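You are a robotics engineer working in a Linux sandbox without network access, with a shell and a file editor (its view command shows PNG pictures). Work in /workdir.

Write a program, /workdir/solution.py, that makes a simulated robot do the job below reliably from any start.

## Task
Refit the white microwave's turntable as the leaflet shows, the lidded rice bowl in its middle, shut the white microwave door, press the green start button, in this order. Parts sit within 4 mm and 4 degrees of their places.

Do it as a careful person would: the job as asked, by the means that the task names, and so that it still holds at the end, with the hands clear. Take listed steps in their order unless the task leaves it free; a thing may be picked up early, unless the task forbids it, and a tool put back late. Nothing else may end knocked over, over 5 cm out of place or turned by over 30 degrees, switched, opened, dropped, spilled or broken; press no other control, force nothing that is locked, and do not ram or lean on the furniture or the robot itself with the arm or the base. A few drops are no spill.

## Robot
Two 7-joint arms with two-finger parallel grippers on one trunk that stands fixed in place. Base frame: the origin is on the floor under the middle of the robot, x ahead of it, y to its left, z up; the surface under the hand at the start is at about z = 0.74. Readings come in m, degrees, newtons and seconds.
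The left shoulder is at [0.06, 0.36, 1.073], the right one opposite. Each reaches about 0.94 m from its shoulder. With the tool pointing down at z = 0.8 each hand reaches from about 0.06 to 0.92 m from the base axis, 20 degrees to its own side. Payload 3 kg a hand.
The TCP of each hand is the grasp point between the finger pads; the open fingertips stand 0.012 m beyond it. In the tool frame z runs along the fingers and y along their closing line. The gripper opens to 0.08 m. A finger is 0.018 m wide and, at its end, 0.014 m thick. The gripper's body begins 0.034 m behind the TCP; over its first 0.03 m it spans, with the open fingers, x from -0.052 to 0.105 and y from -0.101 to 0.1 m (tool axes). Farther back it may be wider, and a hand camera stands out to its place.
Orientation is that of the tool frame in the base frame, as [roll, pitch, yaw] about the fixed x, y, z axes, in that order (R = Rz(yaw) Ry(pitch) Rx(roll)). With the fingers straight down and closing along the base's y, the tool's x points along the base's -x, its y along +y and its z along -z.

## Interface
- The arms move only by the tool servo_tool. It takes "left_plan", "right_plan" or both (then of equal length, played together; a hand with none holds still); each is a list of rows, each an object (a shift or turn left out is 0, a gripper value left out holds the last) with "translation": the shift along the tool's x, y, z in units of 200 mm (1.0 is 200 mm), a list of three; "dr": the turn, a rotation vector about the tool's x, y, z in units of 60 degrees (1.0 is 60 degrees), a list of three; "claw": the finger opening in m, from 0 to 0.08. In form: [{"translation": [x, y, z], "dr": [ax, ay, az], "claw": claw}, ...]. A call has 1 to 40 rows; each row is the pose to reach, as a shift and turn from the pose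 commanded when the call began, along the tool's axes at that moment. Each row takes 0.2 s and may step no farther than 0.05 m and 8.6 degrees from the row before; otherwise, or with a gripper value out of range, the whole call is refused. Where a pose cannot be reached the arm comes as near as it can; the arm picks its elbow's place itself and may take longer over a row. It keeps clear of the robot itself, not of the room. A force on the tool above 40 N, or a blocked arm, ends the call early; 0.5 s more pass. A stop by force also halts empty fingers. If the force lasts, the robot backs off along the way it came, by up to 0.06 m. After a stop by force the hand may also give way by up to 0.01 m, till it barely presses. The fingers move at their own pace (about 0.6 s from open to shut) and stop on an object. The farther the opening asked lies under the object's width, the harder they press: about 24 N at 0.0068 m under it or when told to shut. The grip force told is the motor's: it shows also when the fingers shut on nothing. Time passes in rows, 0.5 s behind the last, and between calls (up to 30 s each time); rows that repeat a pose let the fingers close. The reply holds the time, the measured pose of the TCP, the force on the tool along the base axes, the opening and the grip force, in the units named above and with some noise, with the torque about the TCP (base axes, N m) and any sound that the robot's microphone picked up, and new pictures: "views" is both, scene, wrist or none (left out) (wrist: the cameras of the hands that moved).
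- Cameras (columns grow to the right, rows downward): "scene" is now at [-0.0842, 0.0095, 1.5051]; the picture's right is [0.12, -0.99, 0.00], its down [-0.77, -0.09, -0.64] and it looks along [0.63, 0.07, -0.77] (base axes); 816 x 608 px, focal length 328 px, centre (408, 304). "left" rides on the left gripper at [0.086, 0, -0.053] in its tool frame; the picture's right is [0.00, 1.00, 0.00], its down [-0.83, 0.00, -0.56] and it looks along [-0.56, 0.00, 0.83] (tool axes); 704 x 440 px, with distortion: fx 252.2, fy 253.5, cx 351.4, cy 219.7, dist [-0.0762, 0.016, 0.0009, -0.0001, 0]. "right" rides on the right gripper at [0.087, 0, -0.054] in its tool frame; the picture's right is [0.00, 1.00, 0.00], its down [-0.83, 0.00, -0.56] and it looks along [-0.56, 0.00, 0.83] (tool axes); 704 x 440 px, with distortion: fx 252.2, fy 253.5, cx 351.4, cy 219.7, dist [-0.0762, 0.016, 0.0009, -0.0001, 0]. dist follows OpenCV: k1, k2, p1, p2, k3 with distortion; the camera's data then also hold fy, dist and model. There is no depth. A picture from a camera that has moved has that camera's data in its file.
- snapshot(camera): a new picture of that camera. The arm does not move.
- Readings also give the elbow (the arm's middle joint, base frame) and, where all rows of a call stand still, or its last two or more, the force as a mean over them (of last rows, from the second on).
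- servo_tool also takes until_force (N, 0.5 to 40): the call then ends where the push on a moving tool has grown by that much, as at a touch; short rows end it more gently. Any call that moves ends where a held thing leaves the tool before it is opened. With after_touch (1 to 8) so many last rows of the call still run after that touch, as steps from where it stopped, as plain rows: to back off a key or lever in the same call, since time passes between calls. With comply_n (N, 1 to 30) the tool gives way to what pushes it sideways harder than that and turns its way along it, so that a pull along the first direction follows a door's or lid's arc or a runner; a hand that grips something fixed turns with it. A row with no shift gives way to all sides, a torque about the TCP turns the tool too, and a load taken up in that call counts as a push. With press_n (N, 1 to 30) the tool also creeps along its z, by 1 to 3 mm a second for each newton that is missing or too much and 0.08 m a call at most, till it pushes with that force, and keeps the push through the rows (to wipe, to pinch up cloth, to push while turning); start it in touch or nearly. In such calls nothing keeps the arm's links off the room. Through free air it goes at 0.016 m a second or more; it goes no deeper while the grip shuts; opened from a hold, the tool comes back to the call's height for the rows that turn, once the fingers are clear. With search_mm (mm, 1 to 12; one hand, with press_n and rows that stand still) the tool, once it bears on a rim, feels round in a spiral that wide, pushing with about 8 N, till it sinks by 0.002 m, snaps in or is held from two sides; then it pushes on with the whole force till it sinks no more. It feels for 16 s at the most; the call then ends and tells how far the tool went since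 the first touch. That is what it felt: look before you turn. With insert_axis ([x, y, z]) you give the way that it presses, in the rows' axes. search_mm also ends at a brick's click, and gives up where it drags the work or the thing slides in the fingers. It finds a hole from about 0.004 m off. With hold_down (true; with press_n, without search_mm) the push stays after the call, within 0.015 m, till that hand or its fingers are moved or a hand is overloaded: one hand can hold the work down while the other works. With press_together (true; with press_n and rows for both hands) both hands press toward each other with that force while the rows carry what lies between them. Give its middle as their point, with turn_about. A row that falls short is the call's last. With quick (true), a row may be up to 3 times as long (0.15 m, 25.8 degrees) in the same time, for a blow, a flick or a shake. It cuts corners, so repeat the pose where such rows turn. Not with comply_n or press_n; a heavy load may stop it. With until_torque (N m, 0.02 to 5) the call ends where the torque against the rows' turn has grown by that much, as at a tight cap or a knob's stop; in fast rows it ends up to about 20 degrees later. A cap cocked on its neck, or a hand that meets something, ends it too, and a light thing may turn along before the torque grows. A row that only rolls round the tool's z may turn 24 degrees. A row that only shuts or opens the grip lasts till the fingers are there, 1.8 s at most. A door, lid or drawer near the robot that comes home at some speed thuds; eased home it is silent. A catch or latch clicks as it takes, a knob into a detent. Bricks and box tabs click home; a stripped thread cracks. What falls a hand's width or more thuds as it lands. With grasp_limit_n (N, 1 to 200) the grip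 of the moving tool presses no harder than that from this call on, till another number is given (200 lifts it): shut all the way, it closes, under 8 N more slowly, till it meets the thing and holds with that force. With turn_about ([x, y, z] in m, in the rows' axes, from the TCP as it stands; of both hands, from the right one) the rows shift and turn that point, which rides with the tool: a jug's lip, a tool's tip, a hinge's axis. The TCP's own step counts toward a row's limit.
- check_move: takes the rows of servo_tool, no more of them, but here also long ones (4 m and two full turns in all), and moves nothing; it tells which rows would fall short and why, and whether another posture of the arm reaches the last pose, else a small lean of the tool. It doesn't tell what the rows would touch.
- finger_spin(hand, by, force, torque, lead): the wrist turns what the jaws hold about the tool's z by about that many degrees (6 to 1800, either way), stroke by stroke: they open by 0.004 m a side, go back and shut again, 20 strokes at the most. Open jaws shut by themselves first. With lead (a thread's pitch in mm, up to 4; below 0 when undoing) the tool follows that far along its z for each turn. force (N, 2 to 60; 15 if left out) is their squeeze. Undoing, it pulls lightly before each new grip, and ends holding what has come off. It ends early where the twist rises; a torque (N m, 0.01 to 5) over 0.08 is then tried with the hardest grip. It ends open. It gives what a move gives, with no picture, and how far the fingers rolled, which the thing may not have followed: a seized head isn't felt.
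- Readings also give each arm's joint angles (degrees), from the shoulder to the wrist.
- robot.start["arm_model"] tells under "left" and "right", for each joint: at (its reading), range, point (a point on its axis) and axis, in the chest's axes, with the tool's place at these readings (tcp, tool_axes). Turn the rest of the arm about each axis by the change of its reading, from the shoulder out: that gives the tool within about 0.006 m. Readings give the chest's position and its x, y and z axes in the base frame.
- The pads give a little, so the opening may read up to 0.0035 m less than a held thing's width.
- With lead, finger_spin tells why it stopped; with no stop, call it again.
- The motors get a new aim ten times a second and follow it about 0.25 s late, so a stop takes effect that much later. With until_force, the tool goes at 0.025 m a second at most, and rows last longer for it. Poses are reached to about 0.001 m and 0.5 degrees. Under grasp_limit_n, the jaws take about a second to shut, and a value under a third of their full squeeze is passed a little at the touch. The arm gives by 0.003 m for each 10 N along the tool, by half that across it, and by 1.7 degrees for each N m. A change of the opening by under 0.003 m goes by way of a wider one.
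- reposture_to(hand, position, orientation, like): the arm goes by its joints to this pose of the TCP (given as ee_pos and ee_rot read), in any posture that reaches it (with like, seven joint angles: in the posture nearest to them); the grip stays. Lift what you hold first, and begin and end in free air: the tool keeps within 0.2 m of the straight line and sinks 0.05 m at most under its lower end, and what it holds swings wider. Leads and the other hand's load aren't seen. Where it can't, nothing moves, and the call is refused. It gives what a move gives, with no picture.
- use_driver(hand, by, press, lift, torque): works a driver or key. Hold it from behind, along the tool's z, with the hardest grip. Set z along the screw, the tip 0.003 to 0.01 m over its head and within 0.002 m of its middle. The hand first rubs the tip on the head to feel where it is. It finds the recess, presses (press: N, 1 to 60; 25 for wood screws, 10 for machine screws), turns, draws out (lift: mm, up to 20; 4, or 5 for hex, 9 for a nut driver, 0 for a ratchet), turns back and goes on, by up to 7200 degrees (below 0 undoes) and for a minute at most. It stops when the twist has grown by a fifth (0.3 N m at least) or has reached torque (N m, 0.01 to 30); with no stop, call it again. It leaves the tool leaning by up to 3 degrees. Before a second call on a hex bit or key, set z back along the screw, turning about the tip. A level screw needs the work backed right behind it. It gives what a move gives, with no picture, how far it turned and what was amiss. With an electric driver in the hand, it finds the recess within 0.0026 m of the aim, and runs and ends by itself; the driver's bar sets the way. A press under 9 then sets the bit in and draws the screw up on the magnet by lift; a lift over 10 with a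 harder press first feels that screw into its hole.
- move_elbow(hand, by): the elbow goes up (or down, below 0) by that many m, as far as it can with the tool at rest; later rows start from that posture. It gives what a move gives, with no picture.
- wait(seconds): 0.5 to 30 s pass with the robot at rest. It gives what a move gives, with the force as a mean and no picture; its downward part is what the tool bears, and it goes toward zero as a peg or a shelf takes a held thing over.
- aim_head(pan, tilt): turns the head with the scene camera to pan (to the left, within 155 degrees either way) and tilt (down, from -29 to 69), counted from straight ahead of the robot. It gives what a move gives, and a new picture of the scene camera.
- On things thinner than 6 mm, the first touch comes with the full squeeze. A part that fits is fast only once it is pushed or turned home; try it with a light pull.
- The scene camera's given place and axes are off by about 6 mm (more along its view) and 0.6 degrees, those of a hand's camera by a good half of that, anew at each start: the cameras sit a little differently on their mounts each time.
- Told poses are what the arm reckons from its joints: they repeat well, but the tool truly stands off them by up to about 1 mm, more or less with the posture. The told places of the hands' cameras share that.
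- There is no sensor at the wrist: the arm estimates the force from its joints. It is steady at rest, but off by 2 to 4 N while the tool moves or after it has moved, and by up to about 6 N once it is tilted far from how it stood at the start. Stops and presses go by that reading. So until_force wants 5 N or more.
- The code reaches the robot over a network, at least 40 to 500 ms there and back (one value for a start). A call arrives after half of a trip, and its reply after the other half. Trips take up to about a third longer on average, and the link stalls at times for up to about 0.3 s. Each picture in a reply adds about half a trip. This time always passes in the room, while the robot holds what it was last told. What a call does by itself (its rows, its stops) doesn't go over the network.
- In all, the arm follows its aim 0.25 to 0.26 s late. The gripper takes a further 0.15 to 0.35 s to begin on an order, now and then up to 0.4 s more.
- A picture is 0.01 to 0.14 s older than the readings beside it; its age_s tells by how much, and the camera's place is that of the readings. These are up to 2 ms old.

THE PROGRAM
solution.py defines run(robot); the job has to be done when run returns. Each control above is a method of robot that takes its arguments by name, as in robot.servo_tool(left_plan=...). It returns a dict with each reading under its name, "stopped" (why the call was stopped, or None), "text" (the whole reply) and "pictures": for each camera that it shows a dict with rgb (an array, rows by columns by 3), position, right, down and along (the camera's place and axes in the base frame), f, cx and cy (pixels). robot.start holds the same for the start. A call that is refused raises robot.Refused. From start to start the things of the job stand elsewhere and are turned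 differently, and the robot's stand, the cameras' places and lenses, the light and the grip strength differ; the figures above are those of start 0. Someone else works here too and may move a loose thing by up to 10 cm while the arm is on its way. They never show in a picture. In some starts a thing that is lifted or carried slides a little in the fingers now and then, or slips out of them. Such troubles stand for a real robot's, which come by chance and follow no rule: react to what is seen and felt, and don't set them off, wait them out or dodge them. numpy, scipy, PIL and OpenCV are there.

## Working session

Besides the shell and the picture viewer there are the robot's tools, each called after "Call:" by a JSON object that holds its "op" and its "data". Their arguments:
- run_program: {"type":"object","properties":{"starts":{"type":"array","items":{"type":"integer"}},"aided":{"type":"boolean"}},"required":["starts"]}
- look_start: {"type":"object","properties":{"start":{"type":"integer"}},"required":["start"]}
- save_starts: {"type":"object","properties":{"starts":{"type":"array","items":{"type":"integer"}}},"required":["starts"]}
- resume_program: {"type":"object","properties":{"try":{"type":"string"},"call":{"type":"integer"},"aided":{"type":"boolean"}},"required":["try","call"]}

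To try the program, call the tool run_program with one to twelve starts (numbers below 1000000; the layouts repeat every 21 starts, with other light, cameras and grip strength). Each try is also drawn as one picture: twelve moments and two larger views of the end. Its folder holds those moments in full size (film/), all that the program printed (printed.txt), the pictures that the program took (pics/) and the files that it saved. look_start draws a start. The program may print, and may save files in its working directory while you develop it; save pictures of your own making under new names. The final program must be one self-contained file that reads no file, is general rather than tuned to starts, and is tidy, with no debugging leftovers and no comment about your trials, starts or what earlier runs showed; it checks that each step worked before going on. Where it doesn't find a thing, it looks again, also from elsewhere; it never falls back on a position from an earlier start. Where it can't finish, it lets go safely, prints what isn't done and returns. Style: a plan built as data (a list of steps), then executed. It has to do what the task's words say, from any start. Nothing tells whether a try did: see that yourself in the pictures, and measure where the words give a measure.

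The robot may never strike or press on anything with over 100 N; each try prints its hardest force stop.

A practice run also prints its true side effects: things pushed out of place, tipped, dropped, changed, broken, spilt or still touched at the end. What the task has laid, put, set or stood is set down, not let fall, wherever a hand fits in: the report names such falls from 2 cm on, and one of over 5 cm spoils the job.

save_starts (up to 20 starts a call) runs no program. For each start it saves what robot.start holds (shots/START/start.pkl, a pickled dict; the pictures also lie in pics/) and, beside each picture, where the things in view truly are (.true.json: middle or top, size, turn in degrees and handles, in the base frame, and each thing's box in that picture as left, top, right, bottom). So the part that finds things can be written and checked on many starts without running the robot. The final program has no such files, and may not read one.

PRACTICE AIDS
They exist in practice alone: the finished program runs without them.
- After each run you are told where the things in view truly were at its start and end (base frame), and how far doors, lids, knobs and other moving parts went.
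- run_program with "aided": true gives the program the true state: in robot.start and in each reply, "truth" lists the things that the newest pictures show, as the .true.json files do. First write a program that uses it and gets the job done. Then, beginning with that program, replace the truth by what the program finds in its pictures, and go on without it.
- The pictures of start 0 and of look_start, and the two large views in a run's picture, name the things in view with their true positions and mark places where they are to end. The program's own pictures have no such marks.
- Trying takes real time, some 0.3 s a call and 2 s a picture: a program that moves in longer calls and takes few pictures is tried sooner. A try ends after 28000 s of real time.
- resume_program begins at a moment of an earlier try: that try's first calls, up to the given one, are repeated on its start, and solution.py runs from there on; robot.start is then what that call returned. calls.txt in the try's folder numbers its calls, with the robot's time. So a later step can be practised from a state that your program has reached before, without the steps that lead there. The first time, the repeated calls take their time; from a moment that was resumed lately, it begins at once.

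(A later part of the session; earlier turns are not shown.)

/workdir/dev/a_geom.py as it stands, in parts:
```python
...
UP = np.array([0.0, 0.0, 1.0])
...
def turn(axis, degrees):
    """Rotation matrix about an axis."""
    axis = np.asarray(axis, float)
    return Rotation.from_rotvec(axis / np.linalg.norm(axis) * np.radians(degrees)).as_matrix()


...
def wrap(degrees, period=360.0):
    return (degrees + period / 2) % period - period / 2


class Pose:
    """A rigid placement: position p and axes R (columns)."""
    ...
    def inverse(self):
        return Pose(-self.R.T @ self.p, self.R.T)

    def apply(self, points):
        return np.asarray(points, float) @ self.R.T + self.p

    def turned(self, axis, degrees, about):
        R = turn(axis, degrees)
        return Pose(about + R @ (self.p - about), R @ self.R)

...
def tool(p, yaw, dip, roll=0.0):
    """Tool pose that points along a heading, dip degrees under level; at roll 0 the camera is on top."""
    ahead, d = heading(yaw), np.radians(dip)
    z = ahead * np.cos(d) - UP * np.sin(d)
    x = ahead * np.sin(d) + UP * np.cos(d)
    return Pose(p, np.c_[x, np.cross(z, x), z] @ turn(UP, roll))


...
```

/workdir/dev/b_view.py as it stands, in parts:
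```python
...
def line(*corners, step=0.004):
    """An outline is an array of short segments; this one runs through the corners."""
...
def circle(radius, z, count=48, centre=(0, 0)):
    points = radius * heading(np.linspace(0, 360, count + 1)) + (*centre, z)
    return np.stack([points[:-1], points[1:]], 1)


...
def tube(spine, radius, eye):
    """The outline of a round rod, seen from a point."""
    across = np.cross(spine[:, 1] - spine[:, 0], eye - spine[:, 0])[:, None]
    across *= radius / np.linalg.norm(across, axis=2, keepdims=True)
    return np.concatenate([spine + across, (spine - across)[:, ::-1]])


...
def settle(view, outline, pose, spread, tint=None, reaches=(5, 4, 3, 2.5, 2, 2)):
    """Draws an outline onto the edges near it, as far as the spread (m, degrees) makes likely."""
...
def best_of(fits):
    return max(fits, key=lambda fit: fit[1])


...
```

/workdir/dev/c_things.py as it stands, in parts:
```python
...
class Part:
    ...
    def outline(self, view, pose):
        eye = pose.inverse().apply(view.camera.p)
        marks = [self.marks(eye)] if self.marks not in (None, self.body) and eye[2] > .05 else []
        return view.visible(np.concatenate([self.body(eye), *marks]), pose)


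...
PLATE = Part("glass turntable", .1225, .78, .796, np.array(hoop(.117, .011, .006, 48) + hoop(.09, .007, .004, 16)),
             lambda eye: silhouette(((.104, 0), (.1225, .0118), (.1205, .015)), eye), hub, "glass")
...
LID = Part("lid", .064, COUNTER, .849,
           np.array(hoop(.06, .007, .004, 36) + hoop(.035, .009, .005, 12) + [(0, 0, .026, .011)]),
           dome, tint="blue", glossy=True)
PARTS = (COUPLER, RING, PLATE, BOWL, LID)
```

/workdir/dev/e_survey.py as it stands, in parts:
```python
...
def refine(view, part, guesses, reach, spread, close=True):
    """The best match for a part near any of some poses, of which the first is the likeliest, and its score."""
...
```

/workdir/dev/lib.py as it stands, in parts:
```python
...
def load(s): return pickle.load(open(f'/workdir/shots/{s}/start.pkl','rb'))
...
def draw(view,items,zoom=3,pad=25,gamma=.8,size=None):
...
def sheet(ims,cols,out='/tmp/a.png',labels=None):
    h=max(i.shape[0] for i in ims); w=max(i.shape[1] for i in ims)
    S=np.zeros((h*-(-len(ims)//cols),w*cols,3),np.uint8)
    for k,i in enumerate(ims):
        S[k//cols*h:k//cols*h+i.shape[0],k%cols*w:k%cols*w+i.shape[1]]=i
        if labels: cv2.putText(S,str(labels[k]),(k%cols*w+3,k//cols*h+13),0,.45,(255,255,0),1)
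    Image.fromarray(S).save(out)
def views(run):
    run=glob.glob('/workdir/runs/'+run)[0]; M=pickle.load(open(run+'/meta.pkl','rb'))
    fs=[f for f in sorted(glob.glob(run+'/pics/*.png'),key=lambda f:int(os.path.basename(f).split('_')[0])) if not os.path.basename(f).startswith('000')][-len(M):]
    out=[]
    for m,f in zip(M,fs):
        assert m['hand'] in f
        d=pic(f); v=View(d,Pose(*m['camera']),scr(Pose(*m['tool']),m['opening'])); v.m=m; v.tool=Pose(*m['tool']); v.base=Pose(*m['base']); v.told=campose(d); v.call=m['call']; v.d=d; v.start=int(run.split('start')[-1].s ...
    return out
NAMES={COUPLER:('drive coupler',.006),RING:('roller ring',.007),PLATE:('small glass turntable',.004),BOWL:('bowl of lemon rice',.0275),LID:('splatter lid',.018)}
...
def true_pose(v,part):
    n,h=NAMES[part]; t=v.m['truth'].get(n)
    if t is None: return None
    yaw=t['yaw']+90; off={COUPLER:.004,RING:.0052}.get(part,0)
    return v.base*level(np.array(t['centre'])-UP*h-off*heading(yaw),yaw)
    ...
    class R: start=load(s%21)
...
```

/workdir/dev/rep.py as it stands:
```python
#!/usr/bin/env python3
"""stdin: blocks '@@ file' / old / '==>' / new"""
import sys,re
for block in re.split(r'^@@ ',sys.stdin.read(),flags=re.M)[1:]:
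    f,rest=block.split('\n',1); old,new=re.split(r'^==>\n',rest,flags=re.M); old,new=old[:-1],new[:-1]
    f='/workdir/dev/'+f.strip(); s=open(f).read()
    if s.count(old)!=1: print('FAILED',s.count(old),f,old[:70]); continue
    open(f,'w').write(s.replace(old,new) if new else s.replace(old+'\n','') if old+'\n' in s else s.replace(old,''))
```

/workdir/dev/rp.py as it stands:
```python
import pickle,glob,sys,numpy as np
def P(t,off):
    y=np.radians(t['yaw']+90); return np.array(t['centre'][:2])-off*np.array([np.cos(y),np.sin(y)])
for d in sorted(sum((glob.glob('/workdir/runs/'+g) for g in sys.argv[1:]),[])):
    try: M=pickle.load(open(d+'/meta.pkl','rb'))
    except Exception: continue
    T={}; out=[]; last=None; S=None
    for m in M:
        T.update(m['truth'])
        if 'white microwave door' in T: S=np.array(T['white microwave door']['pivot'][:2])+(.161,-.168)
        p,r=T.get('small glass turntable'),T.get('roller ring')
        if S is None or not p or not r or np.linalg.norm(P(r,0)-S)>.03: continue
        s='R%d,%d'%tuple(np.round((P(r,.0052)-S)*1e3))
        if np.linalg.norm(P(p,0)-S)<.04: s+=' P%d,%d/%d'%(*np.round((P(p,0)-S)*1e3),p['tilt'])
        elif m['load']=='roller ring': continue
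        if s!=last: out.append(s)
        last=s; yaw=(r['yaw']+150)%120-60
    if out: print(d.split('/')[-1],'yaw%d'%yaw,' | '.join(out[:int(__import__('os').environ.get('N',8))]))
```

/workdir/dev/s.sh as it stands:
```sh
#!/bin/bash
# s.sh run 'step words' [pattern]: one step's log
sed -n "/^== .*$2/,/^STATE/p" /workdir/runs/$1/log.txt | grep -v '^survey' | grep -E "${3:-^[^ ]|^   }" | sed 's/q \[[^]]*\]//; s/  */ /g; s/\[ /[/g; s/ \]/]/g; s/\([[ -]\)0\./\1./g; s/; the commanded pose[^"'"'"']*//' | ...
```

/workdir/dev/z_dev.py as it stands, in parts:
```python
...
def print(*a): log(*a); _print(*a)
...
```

```bash
cd /workdir/dev; N=12 python3 rp.py '046_*'; for r in 23 27 33 37; do echo "--- $r"; ./s.sh 046_start$r lid | head -24; done
```

```text
046_start21 yaw-15 R0,-2 | R-1,0 | R-1,0 P-13,1/13 | R4,0 P-18,0/9 | R4,2 P3,-2/8 | R0,3 P1,0/3 | R-8,2 P-8,0/5 | R3,0 P7,-2/4 | R-2,0 P3,-3/4 | R-3,0 P2,-3/1 | R-3,0 P-4,-2/0 | R-3,0 P-3,-1/0
046_start23 yaw-8 R0,1 | R-4,-1 | R0,1 | R0,1 P-17,0/15 | R3,0 P-25,-13/9 | R3,0 P-9,-11/7 | R2,0 P-11,-10/3 | R-1,0 P-10,-5/5 | R0,1 P-2,-6/6 | R-1,4 P8,-1/5 | R-6,3 P3,0/5 | R-7,2 P3,0/0
046_start24 yaw-13 R-2,2 | R-2,2 P-12,-2/17 | R4,3 P-18,0/9 | R4,5 P3,0/8 | R2,5 P4,1/2 | R0,5 P2,0/0
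046_start26 yaw2 R1,-3 | R1,-3 P-7,-1/11 | R6,-4 P-18,-5/8 | R5,-4 P5,-2/7 | R4,-4 P5,-3/2 | R0,-3 P1,-2/0 | R2,-1 P3,-1/0
046_start27 yaw-11 R-1,0 | R-1,0 P-8,-1/13 | R3,0 P-15,-1/8 | R3,0 P4,0/7 | R2,0 P5,0/2 | R2,0 P4,1/2 | R2,0 P1,1/3 | R1,-1 P0,0/0 | R1,-1 P1,0/0 | R1,-1 P-3,-1/0 | R1,-1 P-3,-2/0
046_start31 yaw-10 R0,3 | R0,0 | R0,0 P-10,1/15 | R3,0 P-10,0/8 | R3,0 P5,0/8 | R1,0 P4,1/2 | R-3,0 P0,0/0 | R0,1 P2,0/0 | R0,0 P-2,0/0 | R0,0 P-1,0/0
046_start32 yaw-11 R-1,1 | R-3,0 | R0,1 | R0,1 P-9,1/13 | R3,-2 P-12,3/7 | R3,-2 P2,0/7 | R1,-2 P2,1/3 | R0,-2 P0,1/0
046_start33 yaw-7 R1,1 | R-1,1 | R-1,1 P-14,4/16 | R3,-1 P-22,-10/8 | R2,0 P3,0/7 | R-2,1 P1,0/3 | R-7,2 P-3,-1/0 | R-1,3 P3,-1/0
046_start36 yaw0 R0,0 | R0,0 P-7,1/12 | R4,0 P-11,1/8 | R4,0 P3,0/7 | R2,0 P4,0/2 | R2,0 P1,1/0 | R2,0 P1,0/0 | R2,0 P2,1/0
046_start37 yaw-11 R0,0 | R0,0 P-11,-1/16 | R3,-2 P-13,0/8 | R3,-2 P3,0/7 | R2,-2 P4,0/2 | R1,-2 P1,0/0 | R1,-2 P2,1/0 | R1,-2 P-1,2/0
046_start39 yaw-10 R0,2 | R0,2 P-8,1/12 | R3,1 P-12,0/7 | R3,1 P3,-1/7 | R1,2 P3,0/2 | R-1,2 P1,-1/0
046_start41 yaw-12 R8,-6 | R2,1 | R3,2 | R3,2 P-13,-1/13 | R5,1 P-11,2/8 | R4,1 P3,0/8 | R1,1 P0,0/3 | R-2,0 P0,0/0
--- 23
== put the lid on the bowl
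trip right h45 d47 w .021 drag [-.02 .] to [-.001 -. .849] -40 cost 4.5 1s
confirm [.0031 -.0013 .] .71 ERR [-.8 .9 -.] -7 true [-.226 -.274 .74] yaw 6 tilt 0
confirm [.0011 -.0008 .] .68 ERR [-.8 .5 -.] -8 true [-.226 -.274 .74] yaw 6 tilt 0
load [.0003 -.0003 -.0001] tilt 1.1 .61 ERR [-.3 .9 .1] -8 true [-.269 -.273 .832] yaw 6 tilt 0
load [.0034 .0003 -.0026] tilt 3.9 .7 ERR [.2 -.4 -1.1] -3 true [-.175 -.003 .975] yaw -32 tilt 4
load [-.0025 -.0007 -.0013] tilt 2.8 .6 ERR [.6 -.9 .2] -2 true [-.181 -. .955] yaw -38 tilt 2
load [-.0018 -.0001 -.0009] tilt 1.4 .57 ERR [.8 -1.3 .2] -3 true [-.003 .001 .859] yaw -38 tilt 2
inspect lid [-.0021 .0004 .8494] 0 .66 ERR [.7 -.9 -3.7] 37 true [-.001 .001 .853] yaw -37 tilt 4
inspect lid [-.0021 .0005 .8494] 0 .65 ERR [.6 -.9 -3.7] 37 true [-.001 .001 .853] yaw -37 tilt 4
trip NONE [-.002 . .849] 0 tilt 5
put the lid on the bowl: there is no free way to fetch the lid
inspect lid [-.002 .0005 .8496] 0 .65 ERR [.8 -.9 -3.4] 37 true [-.001 .001 .853] yaw -37 tilt 4
trip NONE [-.002 .001 .85] 0 tilt 5
put the lid on the bowl: there is no free way to fetch the lid
inspect lid [-.0023 .0007 .8494] 0 .65 ERR [.5 -.7 -3.7] 37 true [-.001 .001 .853] yaw -37 tilt 4
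trip NONE [-.002 .001 .849] 0 tilt 5
put the lid on the bowl: there is no free way to fetch the lid
inspect lid [-.0022 .0005 .8496] 0 .65 ERR [.6 -.9 -3.5] 37 true [-.001 .001 .853] yaw -37 tilt 4
trip NONE [-.002 .001 .85] 0 tilt 5
put the lid on the bowl: there is no free way to fetch the lid
inspect lid [-.0023 .0003 .8496] 0 .65 ERR [.5 -1.1 -3.5] 37 true [-.001 .001 .853] yaw -37 tilt 4
trip NONE [-.002 . .85] 0 tilt 5
put the lid on the bowl: there is no free way to fetch the lid
--- 27
== put the lid on the bowl
trip right h45 d47 w .021 drag [. .] to [. .001 .849] -50 cost 4.2 1s
confirm [-.0014 -.0013 .] .82 ERR [-.2 .4 -.1] -8 true [-.236 -.276 .74] yaw 8 tilt 0
confirm [-.0003 -.0005 .] .74 ERR [.2 .5 -.1] -8 true [-.236 -.276 .74] yaw 8 tilt 0
load [-.0007 .0002 -.0004] tilt 1.5 .67 ERR [.4 .9 .2] -9 true [-.271 -.276 .832] yaw 9 tilt 0
load [.0031 -.0009 .0007] tilt 12.7 .57 ERR [-3.2 .9 7.8] -8 true [-.175 .003 .969] yaw -42 tilt 7
load [.0057 -.0006 -.001] tilt 19.5 .67 ERR [-3.1 .2 9.5] -8 true [-.174 .003 .946] yaw -42 tilt 11
load [-.0003 .0006 -.0044] tilt 11.7 .45 ERR [-1.8 .5 5.] -8 true [-.002 . .851] yaw -41 tilt 16
inspect lid [-.0498 .0038 .8285] 0 .76 ERR [.4 .2 -1.2] 40 true [-.06 .004 .827] yaw -40 tilt 32
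inspect lid [-.0494 .0038 .8287] 0 .77 ERR [.7 .3 -1.1] 40 true [-.06 .004 .827] yaw -40 tilt 32
trip right h-1 d15 w .021 drag [. .] to [. .001 .849] 0 cost 5.7 1s
confirm [-.0033 -.0002 .] .5 ERR [-2.6 .4 -1.1] 38 true [-.06 .004 .827] yaw -40 tilt 32
confirm [-.0033 -.0002 .] .45 ERR [-3. .3 -1.1] 38 true [-.06 .004 .827] yaw -40 tilt 32
put the lid on the bowl: the right arm did not get through: stopped in row 4 (right hand): the force on the tool passed its limit at 40 N (the readings are from afte
inspect lid [-.0492 .0042 .8299] 0 .76 ERR [1.6 -.6 -.1] 38 true [-.061 .005 .827] yaw -38 tilt 34
trip NONE [-.049 .004 .83] 0 tilt 33
put the lid on the bowl: there is no free way to fetch the lid
inspect lid [-.0492 .0041 .8299] 0 .76 ERR [1.6 -.6 -.1] 38 true [-.061 .005 .827] yaw -38 tilt 34
trip NONE [-.049 .004 .83] 0 tilt 33
put the lid on the bowl: there is no free way to fetch the lid
inspect lid [-.049 .004 .8301] 0 .76 ERR [1.8 -.8 .1] 38 true [-.061 .005 .827] yaw -38 tilt 34
trip NONE [-.049 .004 .83] 0 tilt 33
put the lid on the bowl: there is no free way to fetch the lid
inspect lid [-.0491 .0041 .83] 0 .76 ERR [1.7 -.6 -.] 38 true [-.061 .005 .827] yaw -38 tilt 34
--- 33
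== put the lid on the bowl
trip right h45 d47 w .021 drag [. .] to [-. . .849] -60 cost 5.3 2s
confirm [.0008 -.0023 .] .83 ERR [1. .3 .1] 3 true [-.232 -.292 .74] yaw -3 tilt 0
confirm [.0004 -.0008 .] .71 ERR [1. .7 .1] 3 true [-.232 -.292 .74] yaw -3 tilt 0
load [.0029 .001 .0002] tilt .3 .67 ERR [3.8 2. .1] 2 true [-.271 -.292 .833] yaw -3 tilt 0
load [-.0047 .0022 .0032] tilt 6.3 .6 ERR [-3.4 1.2 6.3] 9 true [-.179 .013 .975] yaw -66 tilt 2
put the lid on the bowl: the right arm did not get through: stopped in row 3 (right hand): the force on the tool passed its limit at 40 N (the readings are from afte
trip right h45 d47 w .021 drag [. .] to [-. . .849] -60 cost 8.3 6s
confirm [.0012 -.0022 .] .83 ERR [1.2 .4 .1] 8 true [-.232 -.292 .74] yaw -8 tilt 0
confirm [.0007 -.0006 .] .72 ERR [1.3 .9 .1] 8 true [-.232 -.292 .74] yaw -8 tilt 0
load [.0018 .0011 .0001] tilt .5 .68 ERR [2.2 2.7 .2] 9 true [-.271 -.292 .833] yaw -8 tilt 0
load [-.001 .0001 -.0003] tilt 1.1 .7 ERR [2.6 -.8 .2] 11 true [-.18 .013 .976] yaw -69 tilt 0
load [-.0021 .0004 -.0003] tilt 1.2 .64 ERR [-.2 -. 1.3] 7 true [-.177 .013 .957] yaw -68 tilt 0
load [.0002 .0004 .0002] tilt 1.0 .64 ERR [.7 -.3 1.5] 12 true [-.001 .002 .859] yaw -68 tilt 0
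inspect lid [-.0018 .0025 .849] 0 .79 ERR [-1.2 1.5 .1] -49 true [-.001 .001 .849] yaw -71 tilt 0
STATE 6 call 323 t 680.5 
--- 37
== put the lid on the bowl
trip right h30 d47 w .021 drag [-.04 .] to [.002 .001 .849] -30 cost 7.8 2s
confirm [. -.0021 .] .82 ERR [.2 -.1 -.1] 4 true [-.196 -.275 .74] yaw -5 tilt 0
confirm [.0005 -.0007 .] .73 ERR [.7 .3 -.1] 3 true [-.196 -.275 .74] yaw -5 tilt 0
load [-.0017 -.0007 -.0018] tilt 1.0 .5 ERR [-2.3 -.2 3.2] 3 true [-.269 -.275 .829] yaw -8 tilt 1
load [.0016 -.0003 .0027] tilt 9.1 .45 ERR [-2.7 -.5 9.] 3 true [-.175 -.003 .97] yaw -34 tilt 1
load [.0078 .0007 -.0085] tilt 9.5 .59 ERR [.6 .6 .4] 9 true [-.172 -.003 .948] yaw -33 tilt 9
load [-.0041 -. -.0005] tilt 3.2 .57 ERR [-.1 -.1 .1] 9 true [-.003 .001 .859] yaw -40 tilt 3
put the lid on the bowl: the right arm did not get through: stopped in row 2 (right hand): the force on the tool passed its limit at 40 N (the readings are from afte
trip right h-15 d47 w .021 drag [-.04 .] to [.002 .001 .849] 10 cost 8.9 2s
confirm [-.0008 -.003 .] .81 ERR [-.3 -1. -.1] 8 true [-.195 -.274 .74] yaw -9 tilt 0
confirm [.0001 -.0012 .] .79 ERR [.2 -.7 -.1] 7 true [-.195 -.274 .74] yaw -9 tilt 0
load [-.0005 .0007 -.0008] tilt 1.8 .76 ERR [-.1 . -.9] 7 true [-.269 -.272 .833] yaw -9 tilt 0
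load [.0022 .0002 .0001] tilt 1.3 .76 ERR [1.4 .5 -.6] 7 true [-.176 .003 .978] yaw 3 tilt 0
load [-.0018 .0003 .0002] tilt 1.0 .68 ERR [.1 -.1 .7] 7 true [-.179 .004 .956] yaw 3 tilt 0
load [.0002 . -.0006] tilt .9 .69 ERR [.8 -.5 -.] 6 true [.001 .001 .859] yaw 2 tilt 0
inspect lid [.0007 .0002 .849] 0 .7 ERR [.1 -.8 -.1] -3 true [.001 .001 .849] yaw 3 tilt 0
STATE 6 call 364 t 728.4 
```

```bash
cd /workdir/dev; cat lib.py; cat t19.py; ls ../runs/046_start27/pics | tail -12
```

```text
import sys,os,json,glob,pickle,re
from PIL import Image
D='/workdir/dev/'
exec(''.join(open(f).read() for f in sorted(glob.glob(D+'[a-h]_*.py'))))
np.set_printoptions(precision=4,suppress=True,linewidth=200)
def load(s): return pickle.load(open(f'/workdir/shots/{s}/start.pkl','rb'))
def truth(s):
    o={}
    for f in glob.glob(f'/workdir/shots/{s%21}/pics/*.true.json'):
        for t in json.load(open(f))['things']: o[t['name']]=t
    return o
def shaft(s): return np.array(truth(s)['white microwave door']['pivot'])*[1,1,0]+[.161,-.168,0]
def pic(f):
    f=f.replace('.png',''); d=json.load(open(f+'.json')); d['rgb']=np.array(Image.open(f+'.png').convert('RGB')); return d
def campose(d): return Pose.from_axes(d['position'],[d['right'],d['down'],d['along']])
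def toolpose(st,h): return Pose(st[h+'_ee_pos'],Rotation.from_euler('xyz',st[h+'_ee_rot'],degrees=True).as_matrix())
def draw(view,items,zoom=3,pad=25,gamma=.8,size=None):
    pts=[view.project(p.apply(o)).mean(1) for o,p in items]
    H,W=view.rgb.shape[:2]
    lo=np.clip(pts[0].min(0)-pad,0,[W-20,H-20]).astype(int); hi=np.clip(pts[0].max(0)+pad,lo+20,[W,H]).astype(int)
    if size: zoom=min(size[0]/(hi-lo)[0],size[1]/(hi-lo)[1])
    im=view.rgb[lo[1]:hi[1],lo[0]:hi[0]]; im=(255*np.clip(im/np.percentile(im,99.8),0,1)**gamma).astype(np.uint8)
    im=cv2.resize(im,None,fx=zoom,fy=zoom,interpolation=cv2.INTER_CUBIC)
    for P,c in zip(pts,[(255,0,0),(0,255,0),(0,0,255),(255,0,255),(0,255,255),(255,255,0)]*3):
        for u in (P-lo+.5)*zoom-.5:
            if np.abs(u).max()<5000: cv2.circle(im,(int(round(u[0])),int(round(u[1]))),1,c,-1)
    return im
def ortho(view,o,a,b,na,nb,res):
    P=np.array(o)+np.arange(na)[None,:,None]*res*np.array(a)+np.arange(nb)[:,None,None]*res*np.array(b)
    return cv2.remap(view.rgb,view.project(P),None,cv2.INTER_CUBIC).clip(0,255).astype(np.uint8)
def sheet(ims,cols,out='/tmp/a.png',labels=None):
    h=max(i.shape[0] for i in ims); w=max(i.shape[1] for i in ims)
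    S=np.zeros((h*-(-len(ims)//cols),w*cols,3),np.uint8)
    for k,i in enumerate(ims):
        S[k//cols*h:k//cols*h+i.shape[0],k%cols*w:k%cols*w+i.shape[1]]=i
        if labels: cv2.putText(S,str(labels[k]),(k%cols*w+3,k//cols*h+13),0,.45,(255,255,0),1)
    Image.fromarray(S).save(out)
def views(run):
    run=glob.glob('/workdir/runs/'+run)[0]; M=pickle.load(open(run+'/meta.pkl','rb'))
    fs=[f for f in sorted(glob.glob(run+'/pics/*.png'),key=lambda f:int(os.path.basename(f).split('_')[0])) if not os.path.basename(f).startswith('000')][-len(M):]
    out=[]
    for m,f in zip(M,fs):
        assert m['hand'] in f
        d=pic(f); v=View(d,Pose(*m['camera']),scr(Pose(*m['tool']),m['opening'])); v.m=m; v.tool=Pose(*m['tool']); v.base=Pose(*m['base']); v.told=campose(d); v.call=m['call']; v.d=d; v.start=int(run.split('start')[-1].split('_')[0]); out.append(v)
    return out
NAMES={COUPLER:('drive coupler',.006),RING:('roller ring',.007),PLATE:('small glass turntable',.004),BOWL:('bowl of lemon rice',.0275),LID:('splatter lid',.018)}
def recal(run):
    """views in the true room frame, mounts fitted anew"""
    V=views(run); E={}
    for v in V:
        h=v.m['hand']; T=v.base.inverse()*v.tool; v.camera=T.inverse()*v.told
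        if h not in E:
            sp=(.012,.001); E[h]=search(v,pad_outline(v.m['opening']),Pose([0,0,0]),grid(x=sp,y=sp,z=sp),(.003,.003,.004,.4,.4,.4),blur=2.0,tries=2)[0].inverse()
        v.base=Pose(-shaft(v.start)); v.tool=v.base*T; v.camera=v.tool*E[h]*v.camera; v.screens=scr(v.tool,v.m['opening'])
    return V
def true_pose(v,part):
    n,h=NAMES[part]; t=v.m['truth'].get(n)
    if t is None: return None
    yaw=t['yaw']+90; off={COUPLER:.004,RING:.0052}.get(part,0)
    return v.base*level(np.array(t['centre'])-UP*h-off*heading(yaw),yaw)
def cached():
    out=[]
    for r,L in pickle.load(open('/tmp/A.pkl','rb')).items():
        for d,p,R,m,tp,tR,s in L:
            v=View(d,Pose(p,R),scr(Pose(tp,tR),m['opening'])); v.m=m; v.tool=Pose(tp,tR); v.start=s; v.base=Pose(-shaft(s)); v.call=m['call']; out.append(v)
    return out
def offline(s):
    class R: start=load(s%21)
    c=Cell(R); c.stand_at(Pose(-shaft(s))); T=truth(s)
    class V: m={'truth':T}; base=c.base
    for p in PARTS:
        P=true_pose(V,p)
        if P: c.places[p]=P
    for a in c.arms:
        c.readings[a.name+'_joint angles']=PARKED
    return c
def hd(P):
    z=P.R[:,2]; return 'h%.0f d%.0f'%(np.degrees(np.arctan2(z[1],z[0])),np.degrees(np.arcsin(-z[2])))
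def worst(ob,balls,way):
    way=dense(way,.012); B=carried(balls,np.array([k.p for k in way]),np.array([k.R for k in way]))
    g=ob.gap(B[:,:,None]); i,j=np.unravel_index(g.argmin(),g.shape); return '%.1fmm ball %s at %s'%(g.min()*1e3,balls[j].round(3),B[i,j,:3].round(3))
def armlimit(arm,way,ob):
    room,q=arm.plan(way,ob)
    if q is None: return 'no plan'
    Q=q[None]; g=(9,); sl=(99,)
    for k,P in enumerate(dense(way)):
        Q,_=arm.chain.approach(Q,P,3); L=arm.chain.links(Q)[0]; G=ob.gap(L[:,None]); S=np.minimum(Q[0]-arm.chain.low,arm.chain.high-Q[0])
        if G.min()<g[0]: g=(round(float(G.min()),3),int(G.argmin()),L[G.argmin(),:3].round(2),k)
        if S.min()<sl[0]: sl=(round(float(S.min()),1),'j%d'%(S.argmin()+1),k,Q[0].round())
    return room.round(3),g,sl,len(dense(way))
def scr(T,o): return Obstacles(np.concatenate([FURNITURE,OPEN_DOOR]),np.empty((0,4)),placed(finger_balls(o+.01)+(0,0,0,.002),T))
def deaths(arm,way,ob,n=6):
    Q=arm.chain.postures(way[-1]); W=dense(way[::-1]); out=[]
    for k,P in enumerate(W):
        if not len(Q): break
        Q,m=arm.chain.approach(Q,P,2); L=arm.chain.links(Q); G=ob.gap(L[:,:,None]); S=np.minimum(Q-arm.chain.low,arm.chain.high-Q)
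        dead=(G.min(1)<0)|(S.min(1)<-1)|(m>.01)
        for i in np.where(dead)[0]: out.append('   %d/%d %s q%s %s'%(k,len(W),P.p.round(2),Q[i].round().astype(int).tolist(),'link %d %s'%(G[i].argmin(),L[i,G[i].argmin(),:3].round(2)) if G[i].min()<0 else 'j%d'%(S[i].argmin()+1) if S[i].min()<-1 else 'miss'))
        Q=Q[~dead]
    print(arm.name,'alive',len(Q),'of',len(Q)+len(out)); print('\n'.join(out[-n:]))
from lib import *
log=lambda *a:0
R=[]; ims=[]
for r in sorted(glob.glob('/workdir/runs/04[03]*')):
    for v in views(os.path.basename(r)):
        p=COUPLER; T=true_pose(v,p)
        if v.m['by'][1]!='confirm' or not T or T.p[2]>.75 or np.linalg.norm((T.p-v.tool.p)[:2])>.06: continue
        T=level(T.p*(1,1,0)+UP*.74,T.yaw); e=T.p+UP*.011-v.camera.p; el=np.arctan2(-e[2],np.hypot(*e[:2])); u=e[:2]/np.hypot(*e[:2])
        P,s=refine(v,p,[T],.01,(.003,.003,0,0,0,2)); d=(P.p-T.p)[:2]@u
        R.append((np.degrees(el),d*1e3,d*1e3*np.tan(el),v.tool.R[2,0]<0,v.m['hand']=='left'))
        if el<.5 and len(ims)<8: ims.append(draw(v,[(p.outline(v,P),P),(p.outline(v,T),T)],size=(300,200),pad=15))
R=np.array(R)
for h in (0,1):
  for up in (0,1):
    for lo,hi in ((0,20),(20,35),(35,55),(55,91)):
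        Y=R[(R[:,0]>=lo)&(R[:,0]<hi)&(R[:,3]==up)&(R[:,4]==h)]
        if len(Y): print('left' if h else 'right','under' if up else 'top',lo,hi,len(Y),Y[:,1:3].mean(0).round(1),Y[:,1:3].std(0).round(1))
sheet(ims,4)
285_right.json
285_right.png
288_right.json
288_right.png
300_right.json
300_right.png
302_right.json
302_right.png
304_right.json
304_right.png
306_right.json
306_right.png
```

```bash
cd /workdir/dev; cat > t20.py <<'EOF'
from lib import *
log=lambda *a:0
ims=[];L=[]
for r in ('046_start27','046_start33','046_start37'):
    n=0
    for v in views(r):
        if v.m['load']=='lid' and n<3:
            n+=1
            E=v.tool*Pose(*v.m['hold']); T=true_pose(v,LID)
            ims.append(draw(v,[(LID.outline(v,E),E)],size=(480,260),pad=30)); L.append('%s #%d'%(r[-2:],v.call))
            print(r,v.call,E.inverse().apply(v.camera.p).round(3))
sheet(ims,3,labels=L)
EOF
python3 t20.py
```

```text
046_start27 206 [-0.074 -0.074  0.018]
046_start27 216 [-0.073 -0.075  0.016]
046_start27 221 [-0.067 -0.069 -0.006]
046_start33 254 [-0.074 -0.071  0.014]
046_start33 262 [-0.076 -0.074  0.014]
046_start33 297 [-0.074 -0.07   0.014]
046_start37 289 [-0.093 -0.054  0.017]
046_start37 296 [-0.089 -0.058  0.022]
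046_start37 301 [-0.08  -0.054 -0.013]
```

View /tmp/a.png

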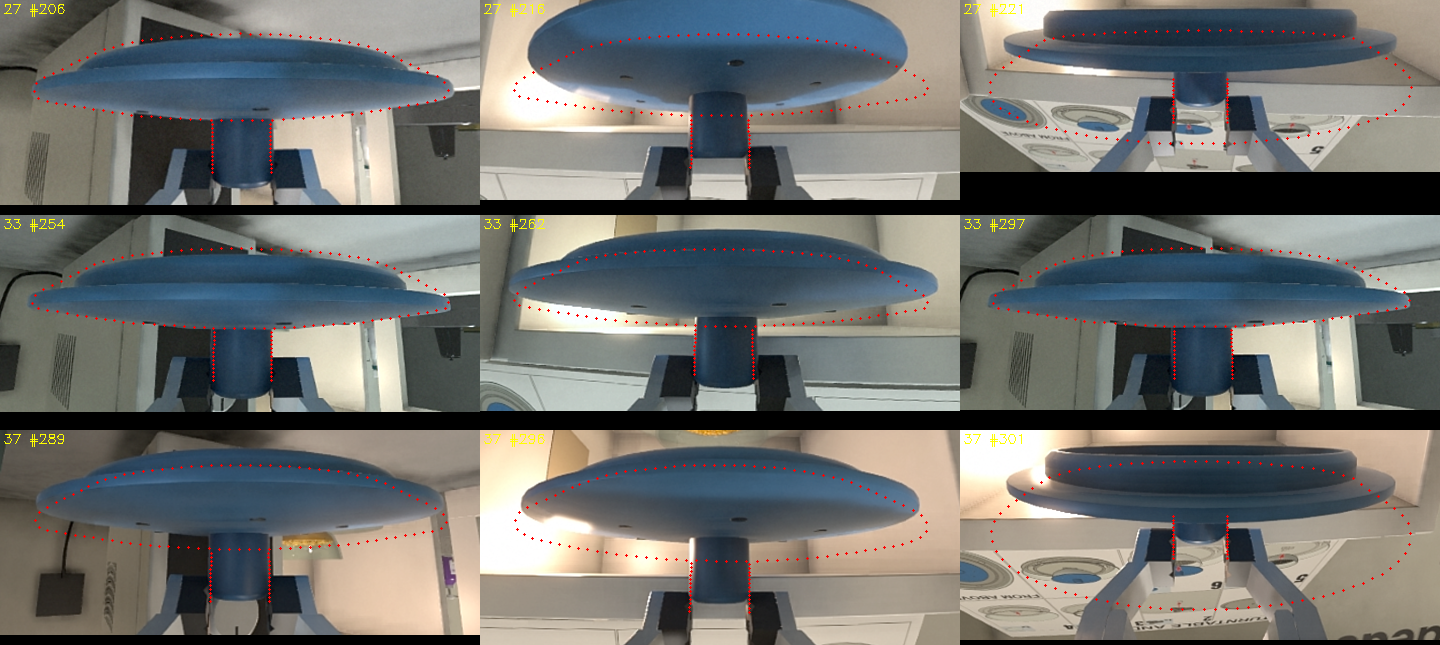

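```bash
cd /workdir/dev; cat > t21.py <<'EOF'
# true in-hand motion between successive looks
from lib import *
by={p.name:p for p in PARTS}
for r in sorted(sum((glob.glob('/workdir/runs/'+g) for g in sys.argv[1:]),[])):
    try: M=pickle.load(open(r+'/meta.pkl','rb'))
    except Exception: continue
    for m in M:
        p=by.get(m['load'])
        if not p or p is PLATE: continue
        t=m['truth'].get(NAMES[p][0])
        if not t: continue
        class V: pass
        V.m=m; V.base=Pose(*m['base']); T=true_pose(V,p); tl=Pose(*m['tool']); E=tl*Pose(*m['hold'])
        h=UP*NAMES[p][1]; d=T.apply(h)-E.apply(h)
        if np.linalg.norm(d)>.0055: print(r[-11:],m['call'],p.name[-7:],'d',(turn(UP,-tl.heading)@d*1e3).round(),'tilt',t['tilt'],'exp',round(E.tilt),'dyaw',round(wrap(T.yaw-E.yaw,120)) if p.marks else '')
EOF
python3 t21.py '039_*' '040_*' '043_*' '046_*'
```

```text
039_start15 164 ce bowl d [4. 1. 5.] tilt 5 exp 0 dyaw 
039_start17 124 coupler d [-5.  2. -3.] tilt 6 exp 2 dyaw -1
039_start17 161 ce bowl d [3. 1. 5.] tilt 5 exp 0 dyaw 
/039_start7 97 er ring d [ -1.  10. -63.] tilt 0 exp 0 dyaw -10
/039_start7 133 er ring d [ 6. -2. -1.] tilt 6 exp 1 dyaw 3
040_start14 179 ce bowl d [ 2. -0.  5.] tilt 5 exp 0 dyaw 
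040_start17 44 coupler d [11.  0. -3.] tilt 3 exp 1 dyaw 1
040_start18 26 ce bowl d [1. 2. 5.] tilt 5 exp 0 dyaw 
040_start18 54 coupler d [-10.  -2.  -3.] tilt 3 exp 9 dyaw -4
040_start20 27 ce bowl d [ 4. -0.  4.] tilt 5 exp 0 dyaw 
040_start20 77 coupler d [-7. -2. -1.] tilt 2 exp 4 dyaw 0
040_start20 234 ce bowl d [3. 1. 5.] tilt 5 exp 0 dyaw 
/040_start4 21 ce bowl d [4. 2. 5.] tilt 5 exp 0 dyaw 
/040_start4 133 ce bowl d [  1.   1. -22.] tilt 6 exp 0 dyaw 
/040_start8 24 ce bowl d [ 4. -0.  5.] tilt 5 exp 0 dyaw 
/040_start8 48 coupler d [7. 0. 1.] tilt 1 exp 0 dyaw 1
043_start10 84 ce bowl d [4. 1. 5.] tilt 5 exp 0 dyaw 
043_start19 23 ce bowl d [4. 0. 5.] tilt 5 exp 0 dyaw 
043_start19 158 ce bowl d [3. 1. 5.] tilt 5 exp 0 dyaw 
/043_start7 182 ce bowl d [4. 1. 4.] tilt 5 exp 0 dyaw 
/043_start8 24 ce bowl d [ 4. -1.  4.] tilt 5 exp 0 dyaw 
/043_start9 180 ce bowl d [3. 1. 6.] tilt 5 exp 0 dyaw 
046_start21 30 coupler d [ 8. -1. -2.] tilt 3 exp 0 dyaw 0
046_start21 198 ce bowl d [ 0.  3. -7.] tilt 3 exp 0 dyaw 
046_start23 172 er ring d [-5.  2.  4.] tilt 2 exp 0 dyaw -4
046_start23 176 er ring d [-4.  0.  7.] tilt 2 exp 7 dyaw 0
046_start27 172 ce bowl d [4. 0. 5.] tilt 6 exp 0 dyaw 
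046_start27 216 lid d [ 2. -1. -7.] tilt 7 exp 1 dyaw 
046_start27 221 lid d [  7.  -0. -11.] tilt 11 exp 13 dyaw 
046_start27 224 lid d [ 4. -0. -9.] tilt 16 exp 20 dyaw 
046_start31 78 ce bowl d [ 4. -0.  5.] tilt 5 exp 0 dyaw 
046_start32 32 ce bowl d [3. 1. 5.] tilt 6 exp 1 dyaw 
046_start32 190 ce bowl d [3. 0. 5.] tilt 5 exp 0 dyaw 
046_start32 242 ce bowl d [4. 1. 5.] tilt 5 exp 0 dyaw 
046_start33 221 ce bowl d [ 4. -1.  5.] tilt 5 exp 0 dyaw 
046_start36 166 ce bowl d [ 3. -1.  5.] tilt 5 exp 0 dyaw 
046_start37 37 coupler d [-4. -1. -7.] tilt 18 exp 6 dyaw -4
046_start37 106 er ring d [ 3.  1. -6.] tilt 3 exp 0 dyaw 4
046_start37 140 er ring d [ 5.  1. -4.] tilt 3 exp 0 dyaw -19
046_start37 251 ce bowl d [-29. -85. -79.] tilt 1 exp 0 dyaw 
046_start37 264 ce bowl d [3. 1. 6.] tilt 6 exp 0 dyaw 
046_start37 296 lid d [ 2.  0. -7.] tilt 1 exp 1 dyaw 
046_start37 301 lid d [ 7. -0. -9.] tilt 9 exp 9 dyaw 
046_start39 164 ce bowl d [3. 1. 4.] tilt 5 exp 0 dyaw 
046_start41 23 ce bowl d [4. 1. 5.] tilt 5 exp 0 dyaw 
046_start41 84 coupler d [-6.  0. -2.] tilt 3 exp 1 dyaw -1
046_start41 115 er ring d [ 3. -1. -7.] tilt 2 exp 0 dyaw 3
046_start41 118 er ring d [ 1. -1. -7.] tilt 2 exp 5 dyaw 0
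046_start41 160 er ring d [ 6.  2. -0.] tilt 7 exp 3 dyaw -13
046_start41 304 ce bowl d [4. 0. 5.] tilt 5 exp 0 dyaw 
```

```bash
cd /workdir/dev; python3 rep.py <<'EOF'
@@ b_view.py
def silhouette(profile, eye, count=120):
    """The outline of a turned body with these (radius, height) corners, seen from a point."""
    points = np.concatenate([circle(radius, z, 120)[:, 0] for radius, z in profile])
    rays = (points - eye) @ Rotation.align_vectors([-eye], [UP])[0].as_matrix()
    flat = rays[:, :2] / rays[:, 2:]
    hull = cv2.convexHull(np.float32(flat), clockwise=True, returnPoints=False).ravel()
==>
def flattened(points, eye):
    """How points appear to an eye that looks at the origin."""
    rays = (points - eye) @ Rotation.align_vectors([-eye], [UP])[0].as_matrix()
    return np.float32(rays[:, :2] / rays[:, 2:])


def silhouette(profile, eye, count=120):
    """The outline of a convex turned body with these (radius, height) corners, seen from a point."""
    points = np.concatenate([circle(radius, z, 120)[:, 0] for radius, z in profile])
    flat = flattened(points, eye)
    hull = cv2.convexHull(flat, clockwise=True, returnPoints=False).ravel()
@@ b_view.py
def nudged(pose, offsets):
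==>
def merged(silhouettes, eye):
    """The outline round several bodies."""
    borders = [flattened(outline[:, 0], eye) for outline in silhouettes]
    return np.array([segment for outline, own in zip(silhouettes, borders)
                     for segment, point in zip(outline, flattened(outline.mean(1), eye))
                     if all(border is own or cv2.pointPolygonTest(border, point, True) < -.003 for border in borders)])


def nudged(pose, offsets):
@@ c_things.py
    brim = silhouette(((.053, 0), (.064, .008), (.064, .0102), (.04, .0135), (.012, .015)), eye, 90)
    knob = [tube(line((0, 0, .016), (0, 0, .034), step=.0015), .0105, eye)] if eye[2] < .1 else []
    return np.concatenate([brim, *knob])
==>
    skirt = silhouette(((LP[0], LP[8]), (LP[0], .009)), eye, 70)
    brim = silhouette(((LP[1], LP[2]), (LP[1], LP[3]), (.04, LP[4]), (.012, LP[5])), eye, 90)
    knob = silhouette(((LP[6], .014), (LP[6], LP[7])), eye, 50)
    return merged([skirt, brim, knob], eye)
LP=[.052,.064,.008,.0102,.0135,.015,.0105,.036,0]
EOF
cat > t22.py <<'EOF'
from lib import *
log=lambda *a:0
V=[]
for r in ('046_start27','046_start33','046_start37','046_start21','046_start26'):
    for v in views(r):
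        if v.m['load']=='lid':
            T=true_pose(v,LID); t=v.m['truth']['splatter lid']['tilt']; c=T.apply(UP*.018)
            G=[T.turned(v.tool.R[:,1],s*t,c) for s in (1,-1)]
            v.P,s=best_of(refine(v,LID,[g],.002,(.002,.002,.002,2,2,0)) for g in G); V.append(v)
def total(upd=False):
    S=0
    for v in V:
        P,s=settle(v,LID.outline(v,v.P),v.P,(.002,.002,.002,2,2,0),None,(3,2,2)); S+=s
        if upd: v.P=P
    return S/len(V)
best=total(True)
for st in (.001,.0005,.0005,.00025):
    for i in range(9):
        for d in (st,-st):
            LP[i]+=d; s=total()
            if s>best: best=total(True); break
            LP[i]-=d
    print(np.round(LP,5)*1e3,best)
E=np.array([v.P.apply(UP*.018)-true_pose(v,LID).apply(UP*.018) for v in V])*1e3; print(E.mean(0),E.std(0))
sheet([draw(v,[(LID.outline(v,v.P),v.P)],size=(700,300),pad=10) for v in (V[0],V[1],V[2],V[12])],2)
EOF
python3 t22.py
```

```text
[51.  64.   8.  10.2 12.5 15.  10.5 36.   0. ] 0.8107019
[50.5 64.   8.  10.2 12.5 15.5 10.5 36.   0. ] 0.81132376
[50.5 64.   8.  10.2 12.5 15.5 10.5 36.   0. ] 0.81132376
[50.5 64.   8.  10.2 12.5 15.5 10.5 36.   0. ] 0.81132376
[0.041  0.0553 0.4806] [0.7293 0.3467 0.7138]
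```

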